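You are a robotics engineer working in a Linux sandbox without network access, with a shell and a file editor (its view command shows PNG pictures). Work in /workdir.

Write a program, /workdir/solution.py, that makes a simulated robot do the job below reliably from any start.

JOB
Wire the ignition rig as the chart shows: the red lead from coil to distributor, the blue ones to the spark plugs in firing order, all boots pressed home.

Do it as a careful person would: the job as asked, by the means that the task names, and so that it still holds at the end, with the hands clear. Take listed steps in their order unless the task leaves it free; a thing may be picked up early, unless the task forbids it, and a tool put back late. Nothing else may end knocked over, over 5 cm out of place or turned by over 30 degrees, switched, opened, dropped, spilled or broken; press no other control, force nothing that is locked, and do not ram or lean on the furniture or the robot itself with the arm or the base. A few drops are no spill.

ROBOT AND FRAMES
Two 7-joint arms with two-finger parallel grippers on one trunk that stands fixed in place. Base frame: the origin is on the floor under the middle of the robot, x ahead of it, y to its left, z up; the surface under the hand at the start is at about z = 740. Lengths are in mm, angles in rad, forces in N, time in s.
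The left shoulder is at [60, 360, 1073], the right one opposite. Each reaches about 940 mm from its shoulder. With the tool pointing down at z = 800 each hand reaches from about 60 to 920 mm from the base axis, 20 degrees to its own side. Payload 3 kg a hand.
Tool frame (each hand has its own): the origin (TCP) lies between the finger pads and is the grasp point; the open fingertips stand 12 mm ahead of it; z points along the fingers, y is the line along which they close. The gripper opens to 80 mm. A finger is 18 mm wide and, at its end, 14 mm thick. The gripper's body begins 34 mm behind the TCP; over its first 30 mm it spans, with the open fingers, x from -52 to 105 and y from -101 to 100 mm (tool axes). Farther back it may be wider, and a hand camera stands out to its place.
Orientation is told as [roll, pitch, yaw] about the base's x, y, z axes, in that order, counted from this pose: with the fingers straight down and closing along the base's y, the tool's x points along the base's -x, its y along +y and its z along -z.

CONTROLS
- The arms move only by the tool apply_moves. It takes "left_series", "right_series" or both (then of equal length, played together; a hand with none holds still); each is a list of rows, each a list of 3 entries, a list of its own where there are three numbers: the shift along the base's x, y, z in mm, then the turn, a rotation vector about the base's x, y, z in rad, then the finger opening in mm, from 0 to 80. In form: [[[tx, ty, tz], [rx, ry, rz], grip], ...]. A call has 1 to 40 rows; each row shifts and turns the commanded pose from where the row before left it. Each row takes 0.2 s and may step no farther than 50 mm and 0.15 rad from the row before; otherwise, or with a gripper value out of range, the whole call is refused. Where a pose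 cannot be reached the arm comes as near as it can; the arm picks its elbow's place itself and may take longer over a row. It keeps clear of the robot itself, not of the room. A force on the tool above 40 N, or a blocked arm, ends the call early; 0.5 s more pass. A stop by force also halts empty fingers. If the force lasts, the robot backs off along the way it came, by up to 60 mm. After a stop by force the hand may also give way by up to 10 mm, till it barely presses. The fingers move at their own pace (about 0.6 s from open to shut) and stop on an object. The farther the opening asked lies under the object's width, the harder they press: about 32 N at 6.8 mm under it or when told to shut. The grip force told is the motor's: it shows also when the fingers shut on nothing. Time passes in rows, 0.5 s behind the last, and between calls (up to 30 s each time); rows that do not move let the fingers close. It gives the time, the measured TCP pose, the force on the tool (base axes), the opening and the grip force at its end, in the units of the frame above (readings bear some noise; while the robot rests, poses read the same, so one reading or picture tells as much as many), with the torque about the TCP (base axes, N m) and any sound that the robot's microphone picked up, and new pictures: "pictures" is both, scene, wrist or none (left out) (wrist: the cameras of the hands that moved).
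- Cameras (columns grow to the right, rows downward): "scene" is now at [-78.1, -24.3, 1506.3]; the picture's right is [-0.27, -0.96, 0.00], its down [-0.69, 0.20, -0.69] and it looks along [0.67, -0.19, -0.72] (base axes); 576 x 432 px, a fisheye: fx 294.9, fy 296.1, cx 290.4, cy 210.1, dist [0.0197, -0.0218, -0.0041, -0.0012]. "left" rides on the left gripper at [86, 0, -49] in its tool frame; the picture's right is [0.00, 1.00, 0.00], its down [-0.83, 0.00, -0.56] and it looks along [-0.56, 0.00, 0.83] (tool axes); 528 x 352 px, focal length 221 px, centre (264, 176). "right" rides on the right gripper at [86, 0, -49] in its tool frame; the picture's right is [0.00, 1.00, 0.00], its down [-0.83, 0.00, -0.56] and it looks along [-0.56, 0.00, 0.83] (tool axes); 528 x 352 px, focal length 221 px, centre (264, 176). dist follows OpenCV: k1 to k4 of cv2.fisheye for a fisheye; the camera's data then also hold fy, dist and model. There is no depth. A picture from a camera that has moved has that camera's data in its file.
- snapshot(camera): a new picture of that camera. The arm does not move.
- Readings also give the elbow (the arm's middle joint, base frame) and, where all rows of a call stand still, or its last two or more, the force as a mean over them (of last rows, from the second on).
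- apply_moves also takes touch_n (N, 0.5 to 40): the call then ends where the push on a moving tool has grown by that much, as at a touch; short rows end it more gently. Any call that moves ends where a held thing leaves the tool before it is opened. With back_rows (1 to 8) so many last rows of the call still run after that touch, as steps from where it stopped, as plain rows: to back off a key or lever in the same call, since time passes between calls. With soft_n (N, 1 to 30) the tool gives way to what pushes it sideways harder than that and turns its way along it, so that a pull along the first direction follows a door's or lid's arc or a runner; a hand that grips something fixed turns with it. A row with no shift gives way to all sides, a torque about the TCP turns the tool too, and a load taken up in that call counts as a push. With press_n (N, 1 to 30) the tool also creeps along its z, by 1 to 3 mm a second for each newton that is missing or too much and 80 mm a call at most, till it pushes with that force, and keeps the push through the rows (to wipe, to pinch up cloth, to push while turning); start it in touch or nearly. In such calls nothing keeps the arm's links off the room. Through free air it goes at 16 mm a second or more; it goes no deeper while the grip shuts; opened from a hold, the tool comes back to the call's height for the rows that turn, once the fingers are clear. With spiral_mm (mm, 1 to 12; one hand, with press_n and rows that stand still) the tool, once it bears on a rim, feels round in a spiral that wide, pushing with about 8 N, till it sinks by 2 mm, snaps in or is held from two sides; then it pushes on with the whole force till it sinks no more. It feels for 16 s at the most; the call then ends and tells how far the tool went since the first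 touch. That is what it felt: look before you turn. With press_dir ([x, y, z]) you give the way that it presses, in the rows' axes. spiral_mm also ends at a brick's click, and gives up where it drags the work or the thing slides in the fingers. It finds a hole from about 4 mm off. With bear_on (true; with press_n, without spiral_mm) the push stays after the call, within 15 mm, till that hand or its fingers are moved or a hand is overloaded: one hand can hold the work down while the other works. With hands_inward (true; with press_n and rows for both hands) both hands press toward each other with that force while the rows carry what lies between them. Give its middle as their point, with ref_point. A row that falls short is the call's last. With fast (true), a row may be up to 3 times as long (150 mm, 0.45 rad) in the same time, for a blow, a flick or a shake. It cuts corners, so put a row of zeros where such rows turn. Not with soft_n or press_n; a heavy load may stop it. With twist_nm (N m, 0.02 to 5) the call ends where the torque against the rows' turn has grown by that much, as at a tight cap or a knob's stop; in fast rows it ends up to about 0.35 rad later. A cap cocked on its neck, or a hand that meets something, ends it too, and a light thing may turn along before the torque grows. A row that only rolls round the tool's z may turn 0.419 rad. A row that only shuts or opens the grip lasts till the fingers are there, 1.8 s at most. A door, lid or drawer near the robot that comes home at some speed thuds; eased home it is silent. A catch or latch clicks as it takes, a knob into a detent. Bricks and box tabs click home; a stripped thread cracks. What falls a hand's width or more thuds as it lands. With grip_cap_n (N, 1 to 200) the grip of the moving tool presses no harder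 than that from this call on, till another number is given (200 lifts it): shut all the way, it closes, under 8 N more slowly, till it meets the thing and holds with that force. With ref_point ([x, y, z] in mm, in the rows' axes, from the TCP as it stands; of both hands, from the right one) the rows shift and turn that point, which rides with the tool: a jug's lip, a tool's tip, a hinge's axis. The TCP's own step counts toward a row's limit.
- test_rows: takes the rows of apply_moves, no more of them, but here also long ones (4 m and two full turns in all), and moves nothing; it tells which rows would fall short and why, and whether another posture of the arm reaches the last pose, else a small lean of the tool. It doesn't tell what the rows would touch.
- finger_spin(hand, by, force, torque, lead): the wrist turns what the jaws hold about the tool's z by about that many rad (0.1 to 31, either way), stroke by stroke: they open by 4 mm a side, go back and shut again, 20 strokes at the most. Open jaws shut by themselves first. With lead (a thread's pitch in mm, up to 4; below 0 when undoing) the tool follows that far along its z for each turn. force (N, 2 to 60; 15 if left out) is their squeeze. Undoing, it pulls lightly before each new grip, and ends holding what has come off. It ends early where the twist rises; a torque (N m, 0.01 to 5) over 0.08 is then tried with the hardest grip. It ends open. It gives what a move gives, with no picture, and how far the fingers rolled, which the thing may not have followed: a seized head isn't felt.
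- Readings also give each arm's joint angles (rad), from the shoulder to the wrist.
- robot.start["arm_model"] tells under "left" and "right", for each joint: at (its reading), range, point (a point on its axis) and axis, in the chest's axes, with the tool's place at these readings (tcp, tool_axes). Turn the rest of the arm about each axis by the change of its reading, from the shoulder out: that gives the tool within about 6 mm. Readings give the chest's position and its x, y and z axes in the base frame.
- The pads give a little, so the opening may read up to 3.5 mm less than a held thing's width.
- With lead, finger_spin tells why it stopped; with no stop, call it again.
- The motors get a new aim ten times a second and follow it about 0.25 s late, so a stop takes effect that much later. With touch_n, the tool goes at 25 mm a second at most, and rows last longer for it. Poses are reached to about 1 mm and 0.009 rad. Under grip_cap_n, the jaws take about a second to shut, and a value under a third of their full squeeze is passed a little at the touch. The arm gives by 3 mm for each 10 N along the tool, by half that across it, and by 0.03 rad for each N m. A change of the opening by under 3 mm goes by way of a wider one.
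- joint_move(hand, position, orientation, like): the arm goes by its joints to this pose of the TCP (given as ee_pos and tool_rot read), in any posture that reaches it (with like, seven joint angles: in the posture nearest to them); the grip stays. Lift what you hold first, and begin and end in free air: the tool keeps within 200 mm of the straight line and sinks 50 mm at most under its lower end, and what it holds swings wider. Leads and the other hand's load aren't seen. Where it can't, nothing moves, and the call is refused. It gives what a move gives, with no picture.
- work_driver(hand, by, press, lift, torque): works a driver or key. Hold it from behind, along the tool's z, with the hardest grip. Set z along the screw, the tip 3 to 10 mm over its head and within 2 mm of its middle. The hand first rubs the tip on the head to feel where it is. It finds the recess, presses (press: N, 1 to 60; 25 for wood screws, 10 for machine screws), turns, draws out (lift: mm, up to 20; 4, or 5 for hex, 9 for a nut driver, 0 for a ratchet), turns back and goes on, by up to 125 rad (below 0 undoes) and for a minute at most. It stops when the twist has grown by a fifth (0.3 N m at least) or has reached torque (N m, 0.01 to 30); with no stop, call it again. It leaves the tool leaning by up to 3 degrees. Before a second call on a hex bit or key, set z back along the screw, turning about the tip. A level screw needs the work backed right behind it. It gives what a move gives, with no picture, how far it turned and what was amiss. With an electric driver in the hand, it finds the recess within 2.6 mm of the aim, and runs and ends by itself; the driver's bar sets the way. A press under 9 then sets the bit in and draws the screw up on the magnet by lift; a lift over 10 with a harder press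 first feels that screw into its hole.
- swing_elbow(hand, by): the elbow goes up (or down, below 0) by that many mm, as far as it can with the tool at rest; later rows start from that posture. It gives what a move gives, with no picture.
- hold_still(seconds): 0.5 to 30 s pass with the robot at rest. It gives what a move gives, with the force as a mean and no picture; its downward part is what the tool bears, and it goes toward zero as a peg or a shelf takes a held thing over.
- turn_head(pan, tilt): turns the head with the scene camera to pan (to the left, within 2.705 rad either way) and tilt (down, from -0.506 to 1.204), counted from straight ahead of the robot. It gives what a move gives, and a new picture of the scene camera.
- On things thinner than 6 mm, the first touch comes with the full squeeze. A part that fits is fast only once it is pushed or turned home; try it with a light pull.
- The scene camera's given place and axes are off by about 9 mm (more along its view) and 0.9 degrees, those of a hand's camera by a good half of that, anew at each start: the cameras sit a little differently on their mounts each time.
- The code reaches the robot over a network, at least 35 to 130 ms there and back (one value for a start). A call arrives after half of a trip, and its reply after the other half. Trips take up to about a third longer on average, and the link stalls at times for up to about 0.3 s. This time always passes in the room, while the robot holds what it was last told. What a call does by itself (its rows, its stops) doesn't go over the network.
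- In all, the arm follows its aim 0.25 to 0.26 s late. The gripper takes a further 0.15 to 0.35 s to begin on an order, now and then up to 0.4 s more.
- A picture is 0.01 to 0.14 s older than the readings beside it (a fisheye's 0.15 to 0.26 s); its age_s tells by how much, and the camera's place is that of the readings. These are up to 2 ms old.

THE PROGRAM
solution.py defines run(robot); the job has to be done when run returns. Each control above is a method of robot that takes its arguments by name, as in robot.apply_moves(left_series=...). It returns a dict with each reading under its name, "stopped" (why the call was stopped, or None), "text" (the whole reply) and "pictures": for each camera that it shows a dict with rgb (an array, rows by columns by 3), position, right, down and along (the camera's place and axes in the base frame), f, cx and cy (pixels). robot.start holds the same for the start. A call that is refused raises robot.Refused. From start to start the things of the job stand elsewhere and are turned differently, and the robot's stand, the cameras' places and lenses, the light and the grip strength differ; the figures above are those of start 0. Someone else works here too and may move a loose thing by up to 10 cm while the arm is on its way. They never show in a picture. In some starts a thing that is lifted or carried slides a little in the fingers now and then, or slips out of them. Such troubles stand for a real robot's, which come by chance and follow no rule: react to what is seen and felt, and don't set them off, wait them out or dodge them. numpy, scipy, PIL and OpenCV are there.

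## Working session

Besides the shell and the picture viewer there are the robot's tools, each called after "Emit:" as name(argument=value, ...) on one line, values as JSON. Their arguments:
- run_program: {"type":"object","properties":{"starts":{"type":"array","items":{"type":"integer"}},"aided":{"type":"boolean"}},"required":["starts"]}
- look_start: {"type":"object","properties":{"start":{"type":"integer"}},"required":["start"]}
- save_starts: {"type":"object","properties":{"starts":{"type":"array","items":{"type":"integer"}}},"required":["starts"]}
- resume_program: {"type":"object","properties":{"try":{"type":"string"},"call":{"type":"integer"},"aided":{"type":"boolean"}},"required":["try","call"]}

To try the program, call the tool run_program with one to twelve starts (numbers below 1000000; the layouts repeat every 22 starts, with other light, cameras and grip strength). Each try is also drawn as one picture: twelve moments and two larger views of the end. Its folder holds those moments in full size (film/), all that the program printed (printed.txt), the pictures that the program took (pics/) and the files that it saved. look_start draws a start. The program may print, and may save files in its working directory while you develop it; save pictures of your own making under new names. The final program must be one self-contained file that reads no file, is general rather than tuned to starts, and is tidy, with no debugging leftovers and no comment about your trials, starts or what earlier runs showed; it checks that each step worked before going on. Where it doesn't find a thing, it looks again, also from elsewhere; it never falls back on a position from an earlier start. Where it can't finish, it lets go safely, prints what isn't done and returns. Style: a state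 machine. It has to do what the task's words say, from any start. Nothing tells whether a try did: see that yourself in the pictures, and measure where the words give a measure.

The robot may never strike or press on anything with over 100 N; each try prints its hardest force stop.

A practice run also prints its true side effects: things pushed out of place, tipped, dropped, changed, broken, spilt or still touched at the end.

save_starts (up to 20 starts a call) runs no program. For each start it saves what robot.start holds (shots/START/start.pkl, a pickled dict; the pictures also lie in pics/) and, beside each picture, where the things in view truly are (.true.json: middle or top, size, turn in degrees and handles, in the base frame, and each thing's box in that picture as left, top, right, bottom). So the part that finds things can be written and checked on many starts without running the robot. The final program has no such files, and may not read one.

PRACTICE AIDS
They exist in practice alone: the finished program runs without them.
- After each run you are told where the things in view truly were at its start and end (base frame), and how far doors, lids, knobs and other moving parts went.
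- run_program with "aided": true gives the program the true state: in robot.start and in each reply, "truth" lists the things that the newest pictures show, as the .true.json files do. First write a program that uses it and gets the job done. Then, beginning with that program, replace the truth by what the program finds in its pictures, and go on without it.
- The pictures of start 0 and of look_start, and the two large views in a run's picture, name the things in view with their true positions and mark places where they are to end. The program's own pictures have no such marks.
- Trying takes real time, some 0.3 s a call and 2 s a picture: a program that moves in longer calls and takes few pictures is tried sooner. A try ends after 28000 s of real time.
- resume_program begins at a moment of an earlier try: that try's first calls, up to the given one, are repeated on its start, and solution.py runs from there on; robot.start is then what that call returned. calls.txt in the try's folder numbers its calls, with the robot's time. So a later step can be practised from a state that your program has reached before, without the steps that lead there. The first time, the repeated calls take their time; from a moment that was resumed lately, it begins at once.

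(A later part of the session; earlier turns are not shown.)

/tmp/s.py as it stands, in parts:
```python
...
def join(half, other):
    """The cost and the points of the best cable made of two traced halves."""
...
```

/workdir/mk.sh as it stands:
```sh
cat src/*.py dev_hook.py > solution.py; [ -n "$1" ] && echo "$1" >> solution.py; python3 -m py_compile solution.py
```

```bash
cd /workdir && cat src/40_view.py src/45_scene.py; cat src/*.py > /tmp/s.py; python3 -m pyflakes /tmp/s.py 2>&1 | head
```

```text
# ---------------------------------------------------------------- pictures

def blur(image, sigma):
    return cv2.GaussianBlur(image, (0, 0), sigma)


def sample(image, pixels):
    """The image's values at an array of (column, row); zero outside."""
    flat = np.float32(pixels).reshape(-1, 2)
    padded = np.pad(flat, ((0, -len(flat) % 512), (0, 0))).reshape(-1, 512, 2)
    values = cv2.remap(image, padded, None, cv2.INTER_LINEAR).reshape(-1, *image.shape[2:])
    return values[:len(flat)].reshape(pixels.shape[:-1] + image.shape[2:])


class Camera:
    """A hand's camera: its lens, its place on the tool and the colour in which it sees the table."""

    def __init__(self, picture, tool):
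        self.f, self.centre = picture["f"], np.array([picture["cx"], picture["cy"]]) - 0.5
        axes = np.column_stack([picture["right"], picture["down"], picture["along"]])
        self.mount = Pose(tool.local(picture["position"]), turn(rotvec(tool.R.T @ axes)))
        self.white = np.array([150.0, 138.0, 121.0])

    def aimed(self, eye, target, down):
        """The tool's pose for a picture from `eye`."""
        along = unit(target - eye)
        down = unit(across(down, along))
        R = np.column_stack([np.cross(down, along), down, along]) @ self.mount.R.T
        return Pose(eye - R @ self.mount.p, R)

    def balance(self, views, table_points):
        """Learns the table's colour from this camera's views of it."""
        colours = []
        for view in views:
            if view.camera is self:
                pixels = view.pixels(table_points)
                colours.append(sample(np.float32(view.rgb), pixels)[sample(view.unhidden, pixels) == 1])
        self.white = np.median(np.vstack(colours), 0)


class View:
    """A picture of a hand's camera, with the pose and opening of that hand."""

    def __init__(self, camera, tool, width, rgb):
        self.camera, self.tool, self.width, self.rgb = camera, tool, width, np.asarray(rgb)

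    @property
    def eye(self):
        return Pose(self.tool.world(self.camera.mount.p), self.tool.R @ self.camera.mount.R)

    def pixels(self, points):
        seen = self.eye.local(points)
        return self.camera.centre + self.camera.f * seen[..., :2] / np.maximum(seen[..., 2:], 1)

    def scale(self, point):
        """Pixels to the millimetre at a point."""
        return self.camera.f / self.eye.local(point)[2]

    @cached_property
    def unhidden(self):
        """Where the fingers do not cover the picture."""
        mask = np.ones(self.rgb.shape[:2], np.float32)
        for side in (1, -1):
            finger = [[x, side * (self.width / 2 + y), z] for x in (-11, 11)
                      for y, z in ((-2, 13), (17, 13), (-2, -11), (42, -34), (12, -34))]
            cv2.fillConvexPoly(mask, cv2.convexHull(np.int32(self.pixels(self.tool.world(finger)))), 0)
        return mask

    @cached_property
    def maps(self):
        """For each of the job's colours, two values a pixel: how much it shows, and how far it is not covered."""
        rgb = blur(np.float32(self.rgb), 0.6) * np.float32(140 / self.camera.white) + 4
        warm, cool = np.log(rgb[..., 0] / rgb[..., 1]), np.log(rgb[..., 2] / rgb[..., 1])
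        light = rgb.max(2)
        reach = int(45 * self.camera.f / max(self.eye.p[2] - TABLE, 100))
        around = cv2.morphologyEx(blur(rgb[..., 1], 1.5), cv2.MORPH_CLOSE, np.ones((reach, reach), np.uint8))
        neutral = ramp(np.maximum(np.abs(warm), np.abs(cool - 0.1)), 0.3, 0.17)
        dark = ramp(light / around + warm - cool, 0.58, 0.28) * neutral
        shown = {"blue": ramp(cool, 0.17, 0.6),
                 "red": ramp(warm + 3 * np.minimum(cool, 0), 0.2, 0.8),
                 "orange": ramp(warm, 0.25, 0.45) * ramp(-cool - 0.45 * warm, 0.0, 0.14),
                 "brown": ramp(warm, 0.3, 0.5) * ramp(-cool, 0.5, 0.4),
                 "black": np.minimum(dark, cv2.dilate(cv2.erode(dark, None), None, iterations=2))}
        covers = {"blue": ["orange"], "red": ["blue"], "orange": ["blue"], "brown": [], "black": ["orange", "blue", "red"]}
        maps = {}
        for colour, values in shown.items():
            cover = cv2.dilate(np.max([0 * values] + [shown[other] for other in covers[colour]], 0), None)
            maps[colour] = np.dstack([values, np.maximum(values, 1 - 0.8 * cover)]) * self.unhidden[..., None]
        return maps


def spot_tower_tips(view, tips):
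    """Where a picture shows the brass tips that are expected at these points."""
    rgb = np.float32(view.rgb)
    brass = (rgb[..., 1] - rgb[..., 2]) / (blur(rgb[..., 1], 6) + 25)
    size = 2.2 * view.scale(tips[0])
    spots = blur(brass, size / 1.3) - blur(brass, size * 1.3)
    tried = view.pixels(tips) + grid(range(-25, 26), range(-25, 26))[:, None]
    pattern = tried[np.sort(sample(spots, tried), 1)[:, :3].sum(1).argmax()]
    fine = np.arange(-3, 3.01, 0.5)
    tried = pattern[:, None] + grid(fine, fine)
    values = sample(spots, tried)
    peak = values.max(1, keepdims=True)
    weights = np.maximum(values - 0.8 * peak, 1e-9)
    return (weights[..., None] * tried).sum(1) / weights.sum(1, keepdims=True)


def calibrate(views, frame):
    """Fits the cameras' mounts and the rig's frame to the tower tips; gives the frame and the misfit in pixels."""
    cameras = list({id(view.camera): view.camera for view in views}.values())
    mounts = [camera.mount for camera in cameras]
    tips = np.array([[*at, Rig.TOWER_HEIGHT] for at in Rig.TOWERS.values()])
    spread = np.r_[20, 20, 1, 0.2, ([5] * 3 + [0.01] * 3) * len(cameras)]

    def apply(x):
        x = x * spread
        for camera, mount, change in zip(cameras, mounts, x[4:].reshape(-1, 6)):
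            camera.mount = Pose(mount.p + change[:3], turn(change[3:]) @ mount.R)
        return Pose(frame.p + x[:3], turn(UP * x[3]) @ frame.R)

    def misfit(x):
        points = apply(x).world(tips)
        return np.array([view.pixels(points) for view in views]) - spotted

    x = np.zeros(len(spread))
    for _ in range(2):
        spotted = np.array([spot_tower_tips(view, apply(x).world(tips)) for view in views])
        x = least_squares(lambda x: np.r_[misfit(x).ravel(), 0.1 * x], x, loss="soft_l1", f_scale=0.3).x
    return apply(x), np.median(norm(misfit(x)))


# ---------------------------------------------------------------- finding boots and cables

def outline(mould, mouths, axes, eye, grown):
    """Points on the outlines, as seen from `eye`, of boots that are larger all round by `grown`."""
    mouths, axes = mouths[:, None], axes[:, None]
    sideways = unit(np.cross(axes, mouths - eye))
    hither = np.cross(axes, sideways)
    from_behind = np.sign(np.sum(axes * (mouths - eye), -1, keepdims=True))
    back = np.linspace(2, mould.length - 2, 9)[:, None]
    radius = np.interp(back, [mould.length - 9, mould.length], [mould.radius, 4.9]) + grown
    angle = np.linspace(0.5, np.pi - 0.5, 6)[:, None]
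    rim, neck = (np.cos(angle) * sideways + np.sin(angle) * way for way in (from_behind * hither, hither))
    return np.concatenate([mouths - back * axes + radius * sideways, mouths - back * axes - radius * sideways,
                           mouths + grown * axes + (mould.radius + grown / 2) * rim,
                           mouths - (mould.length + grown) * axes + (4.2 - 0.7 * from_behind) * neck[:, 1:-1]], 1)


def climb(score, spread, rounds=10):
    """The change, of about this spread, that scores best; score(changes, progress) rates many at once."""
    random, best, spread = np.random.default_rng(0), np.zeros(len(spread)), np.diag(np.square(spread, dtype=float))
    for step in range(rounds):
        tried = random.multivariate_normal(best, spread, 200)
        elite = tried[np.argsort(score(tried, step / (rounds - 1)))[-25:]]
        best, spread = elite.mean(0), 0.2 * spread + 0.8 * (elite - best).T @ (elite - best) / len(elite)
    return best, float(score(best[None], 1)[0])


class Scene:
    """What several views show together."""

    STEP = 6.0
    BENDS = np.vstack([[0, 0]] + [size * level(a)[:2] for size, count in ((0.07, 6), (0.18, 8), (0.36, 8))
                                  for a in np.arange(count) * 2 * np.pi / count + size])

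    def __init__(self, views):
        self.views = views

    def support(self, colour, points):
        """The share of the views that show this colour at each point, of those in which nothing covers it."""
        sums = sum(sample(view.maps[colour], view.pixels(points)) for view in self.views)
        return sums[..., 0] / np.maximum(sums[..., 1], min(len(self.views), 2))

    def contrast(self, mould, mouths, axes, blurred=0.0):
        """How sharply the views show the outlines of these boots, from 0 to 1."""
        total, count = 0, 1e-6
        for view in self.views:
            scale = max(view.scale(mouths[0]), 0.1)
            inner, outer = (sample(view.maps[mould.colour], view.pixels(
                outline(mould, mouths, axes, view.eye.p, way * max(1.5 / scale, 4 * blurred)))) for way in (-1, 1))
            seen = scale * np.minimum(inner[..., 1], outer[..., 1]).mean(0)
            total, count = total + (inner - outer)[..., 0] @ seen, count + seen.sum()
        return total / count

    def fit(self, guess, spread=3.0):
        """The boot that fits the views best near a guess, and how well."""
        mould = guess.mould

        def changed(x):
            axes = unit(guess.axis + across(x[:, 3:], guess.axis))
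            return guess.middle + x[:, :3] + axes * mould.length / 2, axes

        def score(x, progress):
            mouths, axes = changed(x)
            lowest = mouths[:, 2] - np.maximum(axes[:, 2], 0) * (mould.length - 9) - mould.radius
            unlikely = np.interp(lowest - TABLE, (-20, 0, 10), (0.6, 0, 0.04)) + 0.15 * np.abs(axes[:, 2])
            return self.contrast(mould, mouths, axes, 1 - progress) - unlikely

        x, quality = climb(score, [spread] * 3 + [0.15] * 3, 12)
        mouths, axes = changed(x[None])
        return Boot(mould, mouths[0], axes[0]), quality

    def cable_at(self, boot):
        """The colour of a boot's cable, and how clearly it shows."""
        behind = np.arange(5, 26, 5)
        around = np.multiply.outer(1.5 + behind / 10, across(grid(*[(-1, 0, 1)] * 3), boot.axis))
        points = boot.behind_mouth(boot.mould.length + behind)[:, None] + around
        return max(((colour, self.support(colour, points).max(1).mean())
                    for colour in (("blue", "red") if boot.mould is BLACK else ("blue",))), key=lambda option: option[1])

    def boot_near(self, guess):
        """The boot near a guess, either way round, with the colour of its cable; None where there is none."""
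        found = []
        for way in (guess, Boot(guess.mould, guess.tail, -guess.axis)):
            if way is guess or self.cable_at(way)[1] > 0.25:
                boot, quality = self.fit(way)
                colour, clear = self.cable_at(boot)
                if quality > 0.3 and clear > np.interp(quality, (0.4, 0.65), (0.3, 0.1)):
                    found.append((quality + 0.3 * clear, (boot, colour)))
        return max(found, key=lambda option: option[0], default=(0, None))[1]

    def shortfall(self, post):
        """How far the mouth of a boot on this post stands short of home, and how clearly there is one."""
        home, shortfalls, total, count = post.seated(), np.arange(-4, post.mould.depth, 0.5), 0, 1e-6
        for view in self.views:
            sight = unit(view.eye.p - home.mouth)
            hither = across(sight, post.axis)
            rim = post.mould.radius * unit(hither + np.outer([-0.5, 0, 0.5], np.cross(hither, post.axis)))
            image = view.maps["orange"] if post.mould is ORANGE else -view.maps["brown"]  # black boots go on brown posts
            inner, outer = (sample(image, view.pixels(home.behind_mouth(shortfalls + by)[:, None] + rim)) for by in (2.5, -2.5))
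            seen = (sight @ post.axis < 0) * sample(view.unhidden, view.pixels(home.mouth[None]))[0]
            seen *= (norm(hither) * view.scale(home.mouth)) ** 2
            total, count = total + seen * (inner - outer)[..., 0].mean(1), count + seen
        return np.average(shortfalls, weights=np.maximum(total - 0.7 * total.max(), 1e-9)), total.max() / count

    def ajar(self, post):
        """The boot that sits on this post without being home, if there is one."""
        shortfall, clear = self.shortfall(post)
        boot, upright = replace(post.seated(), mouth=post.seated().behind_mouth(shortfall)), post.name in Rig.TOWERS
        shown = self.support(post.mould.colour, boot.behind_mouth(np.arange(4, 23, 6))).mean()
        if clear < 0.4 or shortfall < (4.5 if upright else 2) or shown < (0.2 if upright else 0.5):
            return None
        return boot if upright else replace(self.fit(boot)[0], post=post.name)

    def distributor(self):
        """The place on the table under the brown cap, and how clearly it shows."""
        xs, ys = np.arange(400, 950, 3), np.arange(-550, 350, 3)
        cells = grid(xs, ys, [TABLE + 85])
        brown = self.support("brown", cells).reshape(len(xs), len(ys))
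        radius = 3 * np.hypot(*np.mgrid[-22:23, -22:23])
        disc, ring = radius < 38, (radius > 52) & (radius < 66)
        scores = cv2.filter2D(brown, -1, disc / disc.sum() - ring / ring.sum())
        return cells[scores.argmax()] - 85 * UP, scores.max()

    def loose_boots(self, rig, seated):
        """All boots that lie on the table or on other leads, each with the colour of its cable."""
        cells = rig.frame.world(np.vstack([grid(range(-420, 130, 3), range(-560, 710, 3), (9, 20)),
                                           grid(range(-200, -35, 3), range(-160, 320, 3), (38, 55))]))
        cells = cells[rig.tree.query(cells, distance_upper_bound=12)[0] > 11]
        axes = np.array([level(a) for a in np.arange(24) * np.pi / 12])
        found = []
        for mould, least in ((ORANGE, 0.4), (BLACK, 0.6)):
            middles = cells[self.support(mould.colour, cells) > least]
            half = mould.length / 2

            def along(colour, offsets):
                points = middles[:, None, None] + np.array(offsets)[:, None] * axes[:, None]
                return self.support(colour, points).mean(2)

            if not len(middles):
                continue
            cable = np.maximum(*(along(colour, [-half - 6, -half - 12]) for colour in ("blue", "red")))
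            scores = along(mould.colour, np.linspace(4 - half, half - 4, 5)) ** 2 * np.minimum(cable, 0.4 + cable / 5)
            while scores.max() > least / 4:
                i, j = np.unravel_index(scores.argmax(), scores.shape)
                seen = self.boot_near(Boot(mould, middles[i] + half * axes[j], axes[j]))
                scores[norm(middles - middles[i]) < 12] = 0
                known = seated + [other for other, _ in found]
                if seen and all(norm(seen[0].middle - other.middle) > 13 for other in known):
                    found.append(seen)
                    scores[cdist(middles[:, :2], seen[0].balls()[:, :2]).min(1) < 12] = 0
        return found

    def pair_up(self, colour, boots, far_boots, floor, doubt):
        """The leads that join these boots, each with its cost; doubt(boot, far_boot) adds to a pair's cost."""
        if not boots or not far_boots:
            return []
        halves = {boot: self.trace(colour, boot, LEAD_LENGTH / 2, floor) for boot in {*boots, *far_boots}}
        joins = [[join(halves[a], halves[b]) for b in far_boots] for a in boots]
        costs = np.array([[min(cost, 60) + doubt(a, b) for b, (cost, _) in zip(far_boots, row)]
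                          for a, row in zip(boots, joins)])
        return [(Lead(colour, boots[i], far_boots[j], self.centred(colour, joins[i][j][1])), costs[i, j])
                for i, j in zip(*linear_sum_assignment(costs))]

    def centred(self, colour, path):
        """A traced path, moved into the middle of its cable."""
        ways = unit(np.gradient(path, axis=0))
        sideways = unit(np.cross(ways, [0.01, 0.02, 1]))
        offsets = grid(range(-4, 5), range(-10, 11)) @ np.stack([sideways, np.cross(ways, sideways)], 1)
        weights = self.support(colour, path[:, None] + offsets)[..., None] ** 6 + 1e-4
        return path + gaussian_filter1d((weights * offsets).sum(1) / weights.sum(1), 1, axis=0)

    def follow(self, colour, boot, floor, known):
        """The lead that begins at a boot and is none of the known ones, with its far boot put where the cable ends."""
        mould = ORANGE if colour == "blue" and boot.mould is BLACK else BLACK
        taken = cKDTree(np.vstack([boot.mouth] + [lead.balls()[:, :3] for lead in known]))
        paths, costs = self.trace(colour, boot, LEAD_LENGTH - mould.length, floor, taken)
        axes = unit(paths[:, -1] - paths[:, -4])
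        beyond = paths[:, -1:] + np.array([[14], [22], [30]]) * axes[:, None]
        costs = (costs + np.maximum(paths[:, -1, 2] - TABLE - 70, 0) + 8 * (taken.query(beyond)[0] < 8).mean(1)
                 + 6 * (self.support(colour, beyond) - self.support(mould.colour, beyond)).mean(1))
        path, axis = paths[costs.argmin()], axes[costs.argmin()]
        lead = Lead(colour, boot, Boot(mould, path[-1] + mould.length * axis, axis, seen=False), self.centred(colour, path))
        return lead.reversed() if mould is ORANGE else lead

    def trace(self, colour, boot, length, floor, taken=None):
        """Ways that a boot's cable may take, to this length from the mouth: their points and what each costs."""
        points, ways, costs = boot.tail[None], -boot.axis[None], np.zeros(1)
        paths = points[:, None]
        for _ in range(round((length - boot.mould.length) / self.STEP)):
            first = unit(np.cross(ways, [0.01, 0.02, 1]))
            ways = unit(ways[:, None] + self.BENDS @ np.stack([first, np.cross(ways, first)], 1))
            points = points[:, None] + self.STEP * ways
            sunk = np.maximum(floor(points) + CABLE_RADIUS - 1 - points[..., 2], 0)
            costs = costs[:, None] + 2 * (1 - self.support(colour, points)) ** 2 + 4 * (self.BENDS ** 2).sum(1) + 0.3 * sunk
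            if taken:
                costs = costs + 0.3 * (taken.query(points, distance_upper_bound=7)[0] < 7)
            points, ways, costs = points.reshape(-1, 3), ways.reshape(-1, 3), costs.ravel()
            keep = np.argsort(costs)
            keep = keep[costs[keep] < costs.min() + 12]
            keep = keep[first_in_cells(points[keep] + 10 * ways[keep], 2.5)]
            keep = np.union1d(keep[:150], keep[first_in_cells(points[keep] + 10 * ways[keep], 6)[:250]])
            points, ways, costs = points[keep], ways[keep], costs[keep]
            paths = np.concatenate([paths[keep // len(self.BENDS)], points[:, None]], 1)
        return paths, costs - costs.min()


def first_in_cells(points, size):
    """The index of the first point in each cube of this size, in order."""
    return np.sort(np.unique(np.round(points / size) @ [1, 1e3, 1e6], return_index=True)[1])


def join(half, other):
    """The cost and the points of the best cable made of two traced halves."""
    (a, a_costs), (b, b_costs) = half, other
    a_ways, b_ways = unit(a[:, -1] - a[:, -2])[:, None], unit(b[:, -2] - b[:, -1])
    apart = b[:, -1] - a[:, -1, None]
    aside = norm(across(apart, unit(a_ways + b_ways)))
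    costs = a_costs[:, None] + b_costs + (norm(apart) / 12) ** 2 + (aside / 4) ** 2 + 4 * norm(a_ways - b_ways) ** 2
    i, j = np.unravel_index(costs.argmin(), costs.shape)
    return costs[i, j], np.vstack([a[i, :-1], (a[i, -1] + b[j, -1]) / 2, b[j, -2::-1]])
python3.13: No module named pyflakes
```

```bash
cd /workdir && cat > unused.py <<'E'
import ast,re,glob
s=''.join(open(f).read() for f in sorted(glob.glob('src/*.py')));t=ast.parse(s)
names=set()
for n in ast.walk(t):
    if isinstance(n,(ast.FunctionDef,ast.ClassDef)): names.add(n.name)
    if isinstance(n,(ast.Import,ast.ImportFrom)): names|={a.asname or a.name for a in n.names}
    if isinstance(n,ast.Name) and isinstance(n.ctx,ast.Store): names.add(n.id)
    if isinstance(n,ast.Attribute) and isinstance(n.ctx,ast.Store): names.add(n.attr)
print([n for n in names if len(re.findall(r'\b%s\b'%n,s))<2], max(map(len,s.split('\n'))))
E
python unused.py; rm -rf src_048; cp -r src src_048; sh mk.sh "LIMITS=25,45"
```

```text
['release', 'carry', 'choose', 'recover', 'find_rig', 'grasp'] 131
```

Emit:
run_program(starts=[110,114,115,117,119,122,124,127,130,131,116,118])

```text
start 110: the program ran to its end; ended at 1899 s after 1306 calls; force stops 2, the hardest at 40 N; side effects: none; picture: runs/048_start110/film.png
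truly, at the start (base frame, mm): blue ignition lead middle [499.0, 115.0, 744.0]; black tower boot middle [635.0, 128.0, 749.0], turned -71.0 degrees; orange plug boot middle [608.0, 188.0, 748.0], turned -71.0 degrees; blue ignition lead middle [431.0, 33.0, 747.0]; black tower boot middle [559.0, 16.0, 755.0], turned 72.0 degrees; orange plug boot middle [554.0, 37.0, 750.0], turned 103.0 degrees; blue ignition lead middle [429.0, -164.0, 746.0]; black tower boot middle [564.0, -164.0, 749.0], turned -77.0 degrees; orange plug boot middle [547.0, -114.0, 748.0], turned -81.0 degrees; blue ignition lead middle [424.0, -233.0, 746.0]; black tower boot middle [543.0, -297.0, 749.0], turned -106.0 degrees; orange plug boot middle [546.0, -263.0, 749.0], turned -118.0 degrees; red ignition lead middle [544.0, -403.0, 744.0]; black tower boot middle [649.0, -486.0, 749.0], turned -114.0 degrees; black tower boot middle [676.0, -426.0, 749.0], turned -114.0 degrees; wiring chart middle [853.0, -12.0, 873.0], turned -88.0 degrees
truly, at the end (base frame, mm): blue ignition lead middle [589.0, -117.0, 851.0]; black tower boot middle [680.0, -186.0, 861.0], turned -4.0 degrees; orange plug boot middle [610.0, -27.0, 785.0], turned -90.0 degrees; blue ignition lead middle [544.0, -90.0, 845.0]; black tower boot middle [634.0, -187.0, 860.0], turned -12.0 degrees; orange plug boot middle [610.0, 64.0, 785.0], turned -88.0 degrees; blue ignition lead middle [557.0, -163.0, 865.0]; black tower boot middle [680.0, -232.0, 860.0], turned 175.0 degrees; orange plug boot middle [610.0, -73.0, 785.0], turned -90.0 degrees; blue ignition lead middle [543.0, -108.0, 860.0]; black tower boot middle [634.0, -232.0, 860.0], turned 166.0 degrees; orange plug boot middle [610.0, 19.0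, 785.0], turned -89.0 degrees; red ignition lead middle [550.0, -245.0, 853.0]; black tower boot middle [656.0, -210.0, 861.0], turned 177.0 degrees; black tower boot middle [617.0, -330.0, 785.0], turned -91.0 degrees
All five leads are wired and pressed home.
sim 1899 real 1504 cpu 152 setbacks 4 errands 23

start 114: the program ran to its end; ended at 1255 s after 804 calls; force stops 0; side effects: none; picture: runs/048_start114/film.png
truly, at the start (base frame, mm): blue ignition lead middle [660.0, 331.0, 744.0]; black tower boot middle [758.0, 236.0, 749.0], turned -121.0 degrees; orange plug boot middle [786.0, 296.0, 748.0], turned -121.0 degrees; blue ignition lead middle [450.0, 117.0, 744.0]; black tower boot middle [563.0, 40.0, 749.0], turned -111.0 degrees; orange plug boot middle [580.0, 104.0, 748.0], turned -111.0 degrees; blue ignition lead middle [522.0, -42.0, 744.0]; black tower boot middle [659.0, -52.0, 749.0], turned -81.0 degrees; orange plug boot middle [641.0, 12.0, 748.0], turned -81.0 degrees; blue ignition lead middle [505.0, -174.0, 744.0]; black tower boot middle [640.0, -196.0, 749.0], turned -86.0 degrees; orange plug boot middle [628.0, -131.0, 748.0], turned -86.0 degrees; red ignition lead middle [541.0, -375.0, 744.0]; black tower boot middle [673.0, -350.0, 749.0], turned -65.0 degrees; black tower boot middle [645.0, -290.0, 749.0], turned -65.0 degrees
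truly, at the end (base frame, mm): blue ignition lead middle [683.0, -6.0, 860.0]; black tower boot middle [779.0, -86.0, 861.0], turned 17.0 degrees; orange plug boot middle [710.0, 73.0, 785.0], turned -90.0 degrees; blue ignition lead middle [643.0, -7.0, 864.0]; black tower boot middle [735.0, -132.0, 860.0], turned 175.0 degrees; orange plug boot middle [710.0, 119.0, 785.0], turned -90.0 degrees; blue ignition lead middle [658.0, -63.0, 866.0]; black tower boot middle [779.0, -132.0, 860.0], turned 160.0 degrees; orange plug boot middle [710.0, 27.0, 785.0], turned -90.0 degrees; blue ignition lead middle [643.0, 13.0, 851.0]; black tower boot middle [734.0, -87.0, 860.0], turned 0.0 degrees; orange plug boot middle [710.0, 165.0, 785.0], turned -88.0 degrees; red ignition lead middle [649.0, -141.0, 859.0]; black tower boot middle [757.0, -110.0, 860.0], turned 180.0 degrees; black tower boot middle [717.0, -230.0, 785.0], turned -90.0 degrees
All five leads are wired and pressed home.
sim 1255 real 970 cpu 86 setbacks 0 errands 13

start 115: the program ran to its end; ended at 1403 s after 895 calls; force stops 0; side effects: none; picture: runs/048_start115/film.png
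truly, at the start (base frame, mm): blue ignition lead middle [504.0, 182.0, 746.0]; black tower boot middle [636.0, 169.0, 749.0], turned -83.0 degrees; orange plug boot middle [630.0, 204.0, 748.0], turned -93.0 degrees; blue ignition lead middle [531.0, 120.0, 747.0]; black tower boot middle [607.0, 8.0, 749.0], turned -134.0 degrees; orange plug boot middle [629.0, 40.0, 749.0], turned -142.0 degrees; blue ignition lead middle [438.0, -88.0, 744.0]; black tower boot middle [571.0, -122.0, 749.0], turned -91.0 degrees; orange plug boot middle [565.0, -56.0, 748.0], turned -91.0 degrees; blue ignition lead middle [451.0, -245.0, 744.0]; black tower boot middle [588.0, -251.0, 749.0], turned -79.0 degrees; orange plug boot middle [568.0, -188.0, 748.0], turned -79.0 degrees; red ignition lead middle [501.0, -395.0, 744.0]; black tower boot middle [631.0, -362.0, 749.0], turned -62.0 degrees; black tower boot middle [600.0, -304.0, 749.0], turned -62.0 degrees
truly, at the end (base frame, mm): blue ignition lead middle [608.0, -113.0, 865.0]; black tower boot middle [729.0, -182.0, 860.0], turned 165.0 degrees; orange plug boot middle [660.0, -23.0, 785.0], turned -90.0 degrees; blue ignition lead middle [594.0, -58.0, 861.0]; black tower boot middle [685.0, -182.0, 860.0], turned 176.0 degrees; orange plug boot middle [660.0, 69.0, 785.0], turned -90.0 degrees; blue ignition lead middle [637.0, -64.0, 854.0]; black tower boot middle [729.0, -137.0, 860.0], turned 7.0 degrees; orange plug boot middle [660.0, 23.0, 785.0], turned -90.0 degrees; blue ignition lead middle [593.0, -39.0, 847.0]; black tower boot middle [684.0, -137.0, 860.0], turned -7.0 degrees; orange plug boot middle [660.0, 115.0, 785.0], turned -88.0 degrees; red ignition lead middle [598.0, -193.0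, 859.0]; black tower boot middle [707.0, -160.0, 860.0], turned 179.0 degrees; black tower boot middle [667.0, -280.0, 785.0], turned -91.0 degrees
All five leads are wired and pressed home.
sim 1403 real 1059 cpu 99 setbacks 0 errands 15

start 117: the program ran to its end; ended at 1366 s after 908 calls; force stops 0; side effects: none; picture: runs/048_start117/film.png
truly, at the start (base frame, mm): blue ignition lead middle [450.0, 146.0, 744.0]; black tower boot middle [584.0, 120.0, 749.0], turned -87.0 degrees; orange plug boot middle [574.0, 186.0, 748.0], turned -87.0 degrees; blue ignition lead middle [382.0, -37.0, 745.0]; black tower boot middle [490.0, -133.0, 756.0], turned -117.0 degrees; orange plug boot middle [520.0, -14.0, 748.0], turned -97.0 degrees; blue ignition lead middle [533.0, -83.0, 744.0]; black tower boot middle [668.0, -67.0, 749.0], turned -71.0 degrees; orange plug boot middle [644.0, -17.0, 748.0], turned -73.0 degrees; blue ignition lead middle [481.0, -247.0, 744.0]; black tower boot middle [615.0, -220.0, 749.0], turned -67.0 degrees; orange plug boot middle [583.0, -168.0, 748.0], turned -67.0 degrees; red ignition lead middle [477.0, -375.0, 746.0]; black tower boot middle [595.0, -415.0, 750.0], turned 64.0 degrees; black tower boot middle [605.0, -380.0, 749.0], turned 95.0 degrees
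truly, at the end (base frame, mm): blue ignition lead middle [607.0, -115.0, 861.0]; black tower boot middle [729.0, -182.0, 860.0], turned 159.0 degrees; orange plug boot middle [660.0, -23.0, 785.0], turned -90.0 degrees; blue ignition lead middle [632.0, -59.0, 854.0]; black tower boot middle [729.0, -136.0, 861.0], turned 16.0 degrees; orange plug boot middle [660.0, 23.0, 785.0], turned -90.0 degrees; blue ignition lead middle [593.0, -58.0, 862.0]; black tower boot middle [685.0, -182.0, 860.0], turned 175.0 degrees; orange plug boot middle [660.0, 69.0, 785.0], turned -90.0 degrees; blue ignition lead middle [592.0, -38.0, 848.0]; black tower boot middle [684.0, -137.0, 860.0], turned -7.0 degrees; orange plug boot middle [660.0, 115.0, 785.0], turned -88.0 degrees; red ignition lead middle [600.0, -195.0, 863.0]; black tower boot middle [667.0, -279.0, 785.0], turned 88.0 degrees; black tower boot middle [707.0, -160.0, 860.0], turned -2.0 degrees
All five leads are wired and pressed home.
sim 1366 real 1083 cpu 101 setbacks 0 errands 15

start 119: the program ran to its end; ended at 1566 s after 992 calls; force stops 0; side effects: none; picture: runs/048_start119/film.png
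truly, at the start (base frame, mm): blue ignition lead middle [453.0, 279.0, 744.0]; black tower boot middle [573.0, 214.0, 749.0], turned -105.0 degrees; orange plug boot middle [583.0, 279.0, 748.0], turned -105.0 degrees; blue ignition lead middle [417.0, 107.0, 746.0]; black tower boot middle [553.0, 103.0, 749.0], turned -80.0 degrees; orange plug boot middle [534.0, 162.0, 748.0], turned -78.0 degrees; blue ignition lead middle [400.0, 65.0, 751.0]; black tower boot middle [445.0, -54.0, 750.0], turned 12.0 degrees; orange plug boot middle [476.0, -33.0, 749.0], turned 45.0 degrees; blue ignition lead middle [427.0, -123.0, 744.0]; black tower boot middle [559.0, -158.0, 749.0], turned -91.0 degrees; orange plug boot middle [553.0, -92.0, 748.0], turned -91.0 degrees; red ignition lead middle [481.0, -284.0, 744.0]; black tower boot middle [614.0, -284.0, 749.0], turned -76.0 degrees; black tower boot middle [598.0, -220.0, 749.0], turned -76.0 degrees; wiring chart middle [862.0, 128.0, 873.0], turned -88.0 degrees
truly, at the end (base frame, mm): blue ignition lead middle [557.0, -13.0, 865.0]; black tower boot middle [679.0, -82.0, 860.0], turned 170.0 degrees; orange plug boot middle [610.0, 77.0, 785.0], turned -89.0 degrees; blue ignition lead middle [544.0, 44.0, 860.0]; black tower boot middle [634.0, -82.0, 860.0], turned 174.0 degrees; orange plug boot middle [610.0, 169.0, 785.0], turned -90.0 degrees; blue ignition lead middle [542.0, 61.0, 844.0]; black tower boot middle [633.0, -37.0, 861.0], turned -7.0 degrees; orange plug boot middle [610.0, 214.0, 785.0], turned -88.0 degrees; blue ignition lead middle [586.0, 34.0, 850.0]; black tower boot middle [679.0, -37.0, 860.0], turned 11.0 degrees; orange plug boot middle [610.0, 123.0, 785.0], turned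 -90.0 degrees; red ignition lead middle [548.0, -94.0, 859.0]; black tower boot middle [657.0, -60.0, 860.0], turned 178.0 degrees; black tower boot middle [617.0, -180.0, 785.0], turned -91.0 degrees
All five leads are wired and pressed home.
sim 1566 real 1226 cpu 121 setbacks 0 errands 17

start 122: the program ran to its end; ended at 1345 s after 858 calls; force stops 0; side effects: none; picture: runs/048_start122/film.png
truly, at the start (base frame, mm): blue ignition lead middle [559.0, 183.0, 744.0]; black tower boot middle [691.0, 223.0, 749.0], turned -61.0 degrees; orange plug boot middle [650.0, 275.0, 748.0], turned -60.0 degrees; blue ignition lead middle [466.0, 135.0, 747.0]; black tower boot middle [563.0, 35.0, 749.0], turned -123.0 degrees; orange plug boot middle [589.0, 100.0, 750.0], turned -121.0 degrees; blue ignition lead middle [523.0, 30.0, 746.0]; black tower boot middle [654.0, -16.0, 749.0], turned -91.0 degrees; orange plug boot middle [648.0, 50.0, 748.0], turned -93.0 degrees; blue ignition lead middle [489.0, -131.0, 744.0]; black tower boot middle [624.0, -156.0, 749.0], turned -87.0 degrees; orange plug boot middle [613.0, -90.0, 748.0], turned -87.0 degrees; red ignition lead middle [521.0, -317.0, 744.0]; black tower boot middle [655.0, -315.0, 749.0], turned -75.0 degrees; black tower boot middle [637.0, -252.0, 749.0], turned -75.0 degrees
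truly, at the end (base frame, mm): blue ignition lead middle [608.0, -64.0, 863.0]; black tower boot middle [729.0, -132.0, 860.0], turned 157.0 degrees; orange plug boot middle [660.0, 27.0, 785.0], turned -90.0 degrees; blue ignition lead middle [594.0, -7.0, 863.0]; black tower boot middle [684.0, -132.0, 860.0], turned 172.0 degrees; orange plug boot middle [660.0, 119.0, 785.0], turned -90.0 degrees; blue ignition lead middle [633.0, -7.0, 856.0]; black tower boot middle [729.0, -87.0, 861.0], turned 17.0 degrees; orange plug boot middle [660.0, 73.0, 785.0], turned -90.0 degrees; blue ignition lead middle [591.0, 13.0, 850.0]; black tower boot middle [684.0, -87.0, 860.0], turned -13.0 degrees; orange plug boot middle [660.0, 164.0, 785.0], turned -88.0 degrees; red ignition lead middle [598.0, -143.0, 859.0]; black tower boot middle [707.0, -110.0, 860.0], turned -177.0 degrees; black tower boot middle [667.0, -230.0, 785.0], turned -91.0 degrees
All five leads are wired and pressed home.
sim 1345 real 1060 cpu 97 setbacks 0 errands 14

start 124: the program ran to its end; ended at 1631 s after 1078 calls; force stops 0; side effects: none; picture: runs/048_start124/film.png
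truly, at the start (base frame, mm): blue ignition lead middle [455.0, 144.0, 748.0]; black tower boot middle [555.0, 229.0, 764.0], turned 120.0 degrees; orange plug boot middle [540.0, 230.0, 749.0], turned 149.0 degrees; blue ignition lead middle [576.0, 50.0, 746.0]; black tower boot middle [701.0, 100.0, 749.0], turned -57.0 degrees; orange plug boot middle [663.0, 148.0, 748.0], turned -54.0 degrees; blue ignition lead middle [529.0, 57.0, 750.0]; black tower boot middle [627.0, -42.0, 749.0], turned -119.0 degrees; orange plug boot middle [666.0, 47.0, 750.0], turned -111.0 degrees; blue ignition lead middle [509.0, -156.0, 744.0]; black tower boot middle [642.0, -187.0, 749.0], turned -90.0 degrees; orange plug boot middle [634.0, -121.0, 748.0], turned -90.0 degrees; red ignition lead middle [580.0, -170.0, 750.0]; black tower boot middle [673.0, -263.0, 749.0], turned -120.0 degrees; black tower boot middle [706.0, -207.0, 749.0], turned -121.0 degrees; wiring chart middle [934.0, 61.0, 873.0], turned -85.0 degrees
truly, at the end (base frame, mm): blue ignition lead middle [642.0, 12.0, 848.0]; black tower boot middle [734.0, -87.0, 861.0], turned -2.0 degrees; orange plug boot middle [710.0, 165.0, 785.0], turned -88.0 degrees; blue ignition lead middle [643.0, -8.0, 862.0]; black tower boot middle [735.0, -132.0, 860.0], turned 174.0 degrees; orange plug boot middle [710.0, 119.0, 785.0], turned -90.0 degrees; blue ignition lead middle [683.0, -9.0, 855.0]; black tower boot middle [779.0, -86.0, 861.0], turned 16.0 degrees; orange plug boot middle [710.0, 73.0, 785.0], turned -90.0 degrees; blue ignition lead middle [657.0, -63.0, 866.0]; black tower boot middle [779.0, -132.0, 860.0], turned 170.0 degrees; orange plug boot middle [710.0, 27.0, 785.0], turned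 -90.0 degrees; red ignition lead middle [648.0, -150.0, 859.0]; black tower boot middle [757.0, -110.0, 860.0], turned 175.0 degrees; black tower boot middle [717.0, -230.0, 785.0], turned -90.0 degrees
All five leads are wired and pressed home.
sim 1632 real 1291 cpu 122 setbacks 0 errands 18

start 127: the program ran to its end; ended at 1603 s after 1051 calls; force stops 1, the hardest at 40 N; side effects: none; picture: runs/048_start127/film.png
truly, at the start (base frame, mm): blue ignition lead middle [425.0, 229.0, 744.0]; black tower boot middle [551.0, 177.0, 749.0], turned -99.0 degrees; orange plug boot middle [554.0, 243.0, 748.0], turned -99.0 degrees; blue ignition lead middle [464.0, 58.0, 744.0]; black tower boot middle [599.0, 41.0, 749.0], turned -83.0 degrees; orange plug boot middle [585.0, 106.0, 748.0], turned -83.0 degrees; blue ignition lead middle [431.0, -44.0, 744.0]; black tower boot middle [562.0, -83.0, 749.0], turned -93.0 degrees; orange plug boot middle [559.0, -17.0, 748.0], turned -93.0 degrees; blue ignition lead middle [581.0, -211.0, 745.0]; black tower boot middle [595.0, -77.0, 750.0], turned 161.0 degrees; orange plug boot middle [637.0, -96.0, 749.0], turned 169.0 degrees; red ignition lead middle [634.0, -391.0, 744.0]; black tower boot middle [693.0, -277.0, 749.0], turned -13.0 degrees; black tower boot middle [660.0, -261.0, 749.0], turned -24.0 degrees
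truly, at the end (base frame, mm): blue ignition lead middle [607.0, -64.0, 864.0]; black tower boot middle [729.0, -132.0, 860.0], turned 168.0 degrees; orange plug boot middle [660.0, 27.0, 785.0], turned -90.0 degrees; blue ignition lead middle [638.0, -18.0, 849.0]; black tower boot middle [729.0, -87.0, 860.0], turned 8.0 degrees; orange plug boot middle [660.0, 73.0, 785.0], turned -90.0 degrees; blue ignition lead middle [594.0, 10.0, 843.0]; black tower boot middle [684.0, -87.0, 860.0], turned -5.0 degrees; orange plug boot middle [660.0, 164.0, 785.0], turned -88.0 degrees; blue ignition lead middle [593.0, -9.0, 859.0]; black tower boot middle [684.0, -132.0, 860.0], turned 179.0 degrees; orange plug boot middle [660.0, 119.0, 785.0], turned -90.0 degrees; red ignition lead middle [598.0, -147.0, 861.0]; black tower boot middle [707.0, -110.0, 860.0], turned 180.0 degrees; black tower boot middle [667.0, -230.0, 785.0], turned -90.0 degrees
All five leads are wired and pressed home.
sim 1603 real 1276 cpu 138 setbacks 0 errands 16

start 130: the program ran to its end; ended at 3889 s after 2358 calls; force stops 0; side effects: none; picture: runs/048_start130/film.png
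truly, at the start (base frame, mm): blue ignition lead middle [498.0, 368.0, 744.0]; black tower boot middle [612.0, 291.0, 749.0], turned -111.0 degrees; orange plug boot middle [628.0, 355.0, 748.0], turned -111.0 degrees; blue ignition lead middle [425.0, 111.0, 744.0]; black tower boot middle [561.0, 120.0, 749.0], turned -72.0 degrees; orange plug boot middle [534.0, 181.0, 748.0], turned -72.0 degrees; blue ignition lead middle [433.0, -20.0, 744.0]; black tower boot middle [567.0, 10.0, 749.0], turned -64.0 degrees; orange plug boot middle [532.0, 66.0, 748.0], turned -64.0 degrees; blue ignition lead middle [417.0, -128.0, 747.0]; black tower boot middle [550.0, -122.0, 750.0], turned -75.0 degrees; orange plug boot middle [537.0, -85.0, 748.0], turned -84.0 degrees; red ignition lead middle [407.0, -179.0, 746.0]; black tower boot middle [505.0, -265.0, 749.0], turned -118.0 degrees; black tower boot middle [527.0, -233.0, 749.0], turned -127.0 degrees; wiring chart middle [845.0, 67.0, 873.0], turned -84.0 degrees
truly, at the end (base frame, mm): blue ignition lead middle [498.0, 84.0, 779.0]; black tower boot middle [588.0, 64.0, 749.0], turned -156.0 degrees; orange plug boot middle [610.0, 123.0, 785.0], turned -90.0 degrees; blue ignition lead middle [593.0, 9.0, 838.0]; black tower boot middle [679.0, -37.0, 861.0], turned 60.0 degrees; orange plug boot middle [610.0, 77.0, 785.0], turned -90.0 degrees; blue ignition lead middle [548.0, 56.0, 829.0]; black tower boot middle [634.0, -38.0, 860.0], turned -8.0 degrees; orange plug boot middle [610.0, 215.0, 785.0], turned -90.0 degrees; blue ignition lead middle [453.0, 166.0, 755.0]; black tower boot middle [471.0, 13.0, 749.0], turned -158.0 degrees; orange plug boot middle [610.0, 169.0, 785.0], turned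 -90.0 degrees; red ignition lead middle [548.0, -96.0, 863.0]; black tower boot middle [656.0, -60.0, 860.0], turned -168.0 degrees; black tower boot middle [617.0, -180.0, 785.0], turned -92.0 degrees
Not done: plug 4 to the far right tower; plug 2 to the near right tower
sim 3889 real 3207 cpu 261 setbacks 12 errands 45

start 131: the program ran to its end; ended at 1346 s after 879 calls; force stops 0; side effects: none; picture: runs/048_start131/film.png
truly, at the start (base frame, mm): blue ignition lead middle [443.0, 275.0, 744.0]; black tower boot middle [563.0, 209.0, 749.0], turned -105.0 degrees; orange plug boot middle [574.0, 274.0, 748.0], turned -105.0 degrees; blue ignition lead middle [392.0, 96.0, 744.0]; black tower boot middle [527.0, 73.0, 749.0], turned -86.0 degrees; orange plug boot middle [516.0, 139.0, 748.0], turned -86.0 degrees; blue ignition lead middle [385.0, -59.0, 744.0]; black tower boot middle [522.0, -62.0, 749.0], turned -78.0 degrees; orange plug boot middle [501.0, 1.0, 748.0], turned -78.0 degrees; blue ignition lead middle [454.0, -189.0, 744.0]; black tower boot middle [587.0, -171.0, 749.0], turned -67.0 degrees; orange plug boot middle [564.0, -118.0, 748.0], turned -72.0 degrees; red ignition lead middle [450.0, -277.0, 750.0]; black tower boot middle [559.0, -341.0, 750.0], turned 50.0 degrees; black tower boot middle [569.0, -318.0, 751.0], turned 80.0 degrees; wiring chart middle [832.0, 29.0, 873.0], turned -90.0 degrees
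truly, at the end (base frame, mm): blue ignition lead middle [557.0, -64.0, 861.0]; black tower boot middle [679.0, -132.0, 860.0], turned 164.0 degrees; orange plug boot middle [610.0, 27.0, 785.0], turned -90.0 degrees; blue ignition lead middle [587.0, -18.0, 851.0]; black tower boot middle [679.0, -87.0, 860.0], turned 5.0 degrees; orange plug boot middle [610.0, 73.0, 785.0], turned -90.0 degrees; blue ignition lead middle [544.0, 10.0, 845.0]; black tower boot middle [634.0, -87.0, 861.0], turned -3.0 degrees; orange plug boot middle [610.0, 164.0, 785.0], turned -88.0 degrees; blue ignition lead middle [543.0, -10.0, 860.0]; black tower boot middle [634.0, -132.0, 860.0], turned 177.0 degrees; orange plug boot middle [610.0, 119.0, 785.0], turned -90.0 degrees; red ignition lead middle [549.0, -144.0, 861.0]; black tower boot middle [617.0, -229.0, 785.0], turned 88.0 degrees; black tower boot middle [656.0, -110.0, 860.0], turned -1.0 degrees
All five leads are wired and pressed home.
sim 1346 real 1099 cpu 101 setbacks 0 errands 15

start 116: the program ran to its end; ended at 1792 s after 1126 calls; force stops 0; side effects: none; picture: runs/048_start116/film.png
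truly, at the start (base frame, mm): blue ignition lead middle [382.0, 252.0, 744.0]; black tower boot middle [516.0, 281.0, 749.0], turned -64.0 degrees; orange plug boot middle [480.0, 338.0, 748.0], turned -64.0 degrees; blue ignition lead middle [337.0, 132.0, 744.0]; black tower boot middle [472.0, 108.0, 749.0], turned -86.0 degrees; orange plug boot middle [461.0, 173.0, 748.0], turned -86.0 degrees; blue ignition lead middle [345.0, 37.0, 744.0]; black tower boot middle [468.0, -21.0, 749.0], turned -102.0 degrees; orange plug boot middle [475.0, 45.0, 748.0], turned -102.0 degrees; blue ignition lead middle [413.0, -191.0, 750.0]; black tower boot middle [534.0, -124.0, 751.0], turned -49.0 degrees; orange plug boot middle [476.0, -76.0, 748.0], turned -44.0 degrees; red ignition lead middle [441.0, -206.0, 746.0]; black tower boot middle [532.0, -306.0, 749.0], turned -124.0 degrees; black tower boot middle [571.0, -243.0, 749.0], turned -120.0 degrees; car battery middle [810.0, -450.0, 835.0], turned -96.0 degrees
truly, at the end (base frame, mm): blue ignition lead middle [507.0, -14.0, 861.0]; black tower boot middle [629.0, -81.0, 861.0], turned 159.0 degrees; orange plug boot middle [560.0, 77.0, 785.0], turned -90.0 degrees; blue ignition lead middle [492.0, 60.0, 846.0]; black tower boot middle [584.0, -37.0, 860.0], turned -2.0 degrees; orange plug boot middle [560.0, 214.0, 785.0], turned -88.0 degrees; blue ignition lead middle [534.0, 38.0, 852.0]; black tower boot middle [629.0, -37.0, 860.0], turned 26.0 degrees; orange plug boot middle [560.0, 123.0, 785.0], turned -90.0 degrees; blue ignition lead middle [493.0, 41.0, 859.0]; black tower boot middle [585.0, -82.0, 860.0], turned 175.0 degrees; orange plug boot middle [560.0, 169.0, 785.0], turned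 -90.0 degrees; red ignition lead middle [498.0, -96.0, 861.0]; black tower boot middle [607.0, -60.0, 860.0], turned -178.0 degrees; black tower boot middle [567.0, -180.0, 785.0], turned -91.0 degrees
All five leads are wired and pressed home.
sim 1792 real 1447 cpu 134 setbacks 3 errands 18

start 118: the program ran to its end; ended at 1384 s after 855 calls; force stops 0; side effects: none; picture: runs/048_start118/film.png
truly, at the start (base frame, mm): blue ignition lead middle [608.0, 83.0, 744.0]; black tower boot middle [738.0, 126.0, 749.0], turned -58.0 degrees; orange plug boot middle [697.0, 178.0, 748.0], turned -58.0 degrees; blue ignition lead middle [420.0, -117.0, 744.0]; black tower boot middle [557.0, -143.0, 749.0], turned -87.0 degrees; orange plug boot middle [539.0, -54.0, 753.0], turned -76.0 degrees; blue ignition lead middle [520.0, -63.0, 746.0]; black tower boot middle [634.0, -136.0, 749.0], turned -110.0 degrees; orange plug boot middle [649.0, -81.0, 748.0], turned -111.0 degrees; blue ignition lead middle [529.0, -206.0, 744.0]; black tower boot middle [650.0, -269.0, 749.0], turned -104.0 degrees; orange plug boot middle [659.0, -204.0, 748.0], turned -104.0 degrees; red ignition lead middle [630.0, -393.0, 744.0]; black tower boot middle [728.0, -484.0, 749.0], turned -119.0 degrees; black tower boot middle [759.0, -426.0, 749.0], turned -119.0 degrees
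truly, at the end (base frame, mm): blue ignition lead middle [679.0, -104.0, 856.0]; black tower boot middle [779.0, -186.0, 861.0], turned 31.0 degrees; orange plug boot middle [710.0, -27.0, 785.0], turned -90.0 degrees; blue ignition lead middle [643.0, -109.0, 859.0]; black tower boot middle [735.0, -232.0, 860.0], turned 174.0 degrees; orange plug boot middle [710.0, 19.0, 785.0], turned -90.0 degrees; blue ignition lead middle [658.0, -157.0, 868.0]; black tower boot middle [779.0, -232.0, 860.0], turned 159.0 degrees; orange plug boot middle [710.0, -73.0, 785.0], turned -90.0 degrees; blue ignition lead middle [641.0, -90.0, 846.0]; black tower boot middle [734.0, -187.0, 860.0], turned -1.0 degrees; orange plug boot middle [710.0, 65.0, 785.0], turned -88.0 degrees; red ignition lead middle [646.0, -245.0, 858.0]; black tower boot middle [756.0, -210.0, 861.0], turned -177.0 degrees; black tower boot middle [717.0, -330.0, 785.0], turned -90.0 degrees
All five leads are wired and pressed home.
sim 1384 real 1093 cpu 99 setbacks 0 errands 14
```

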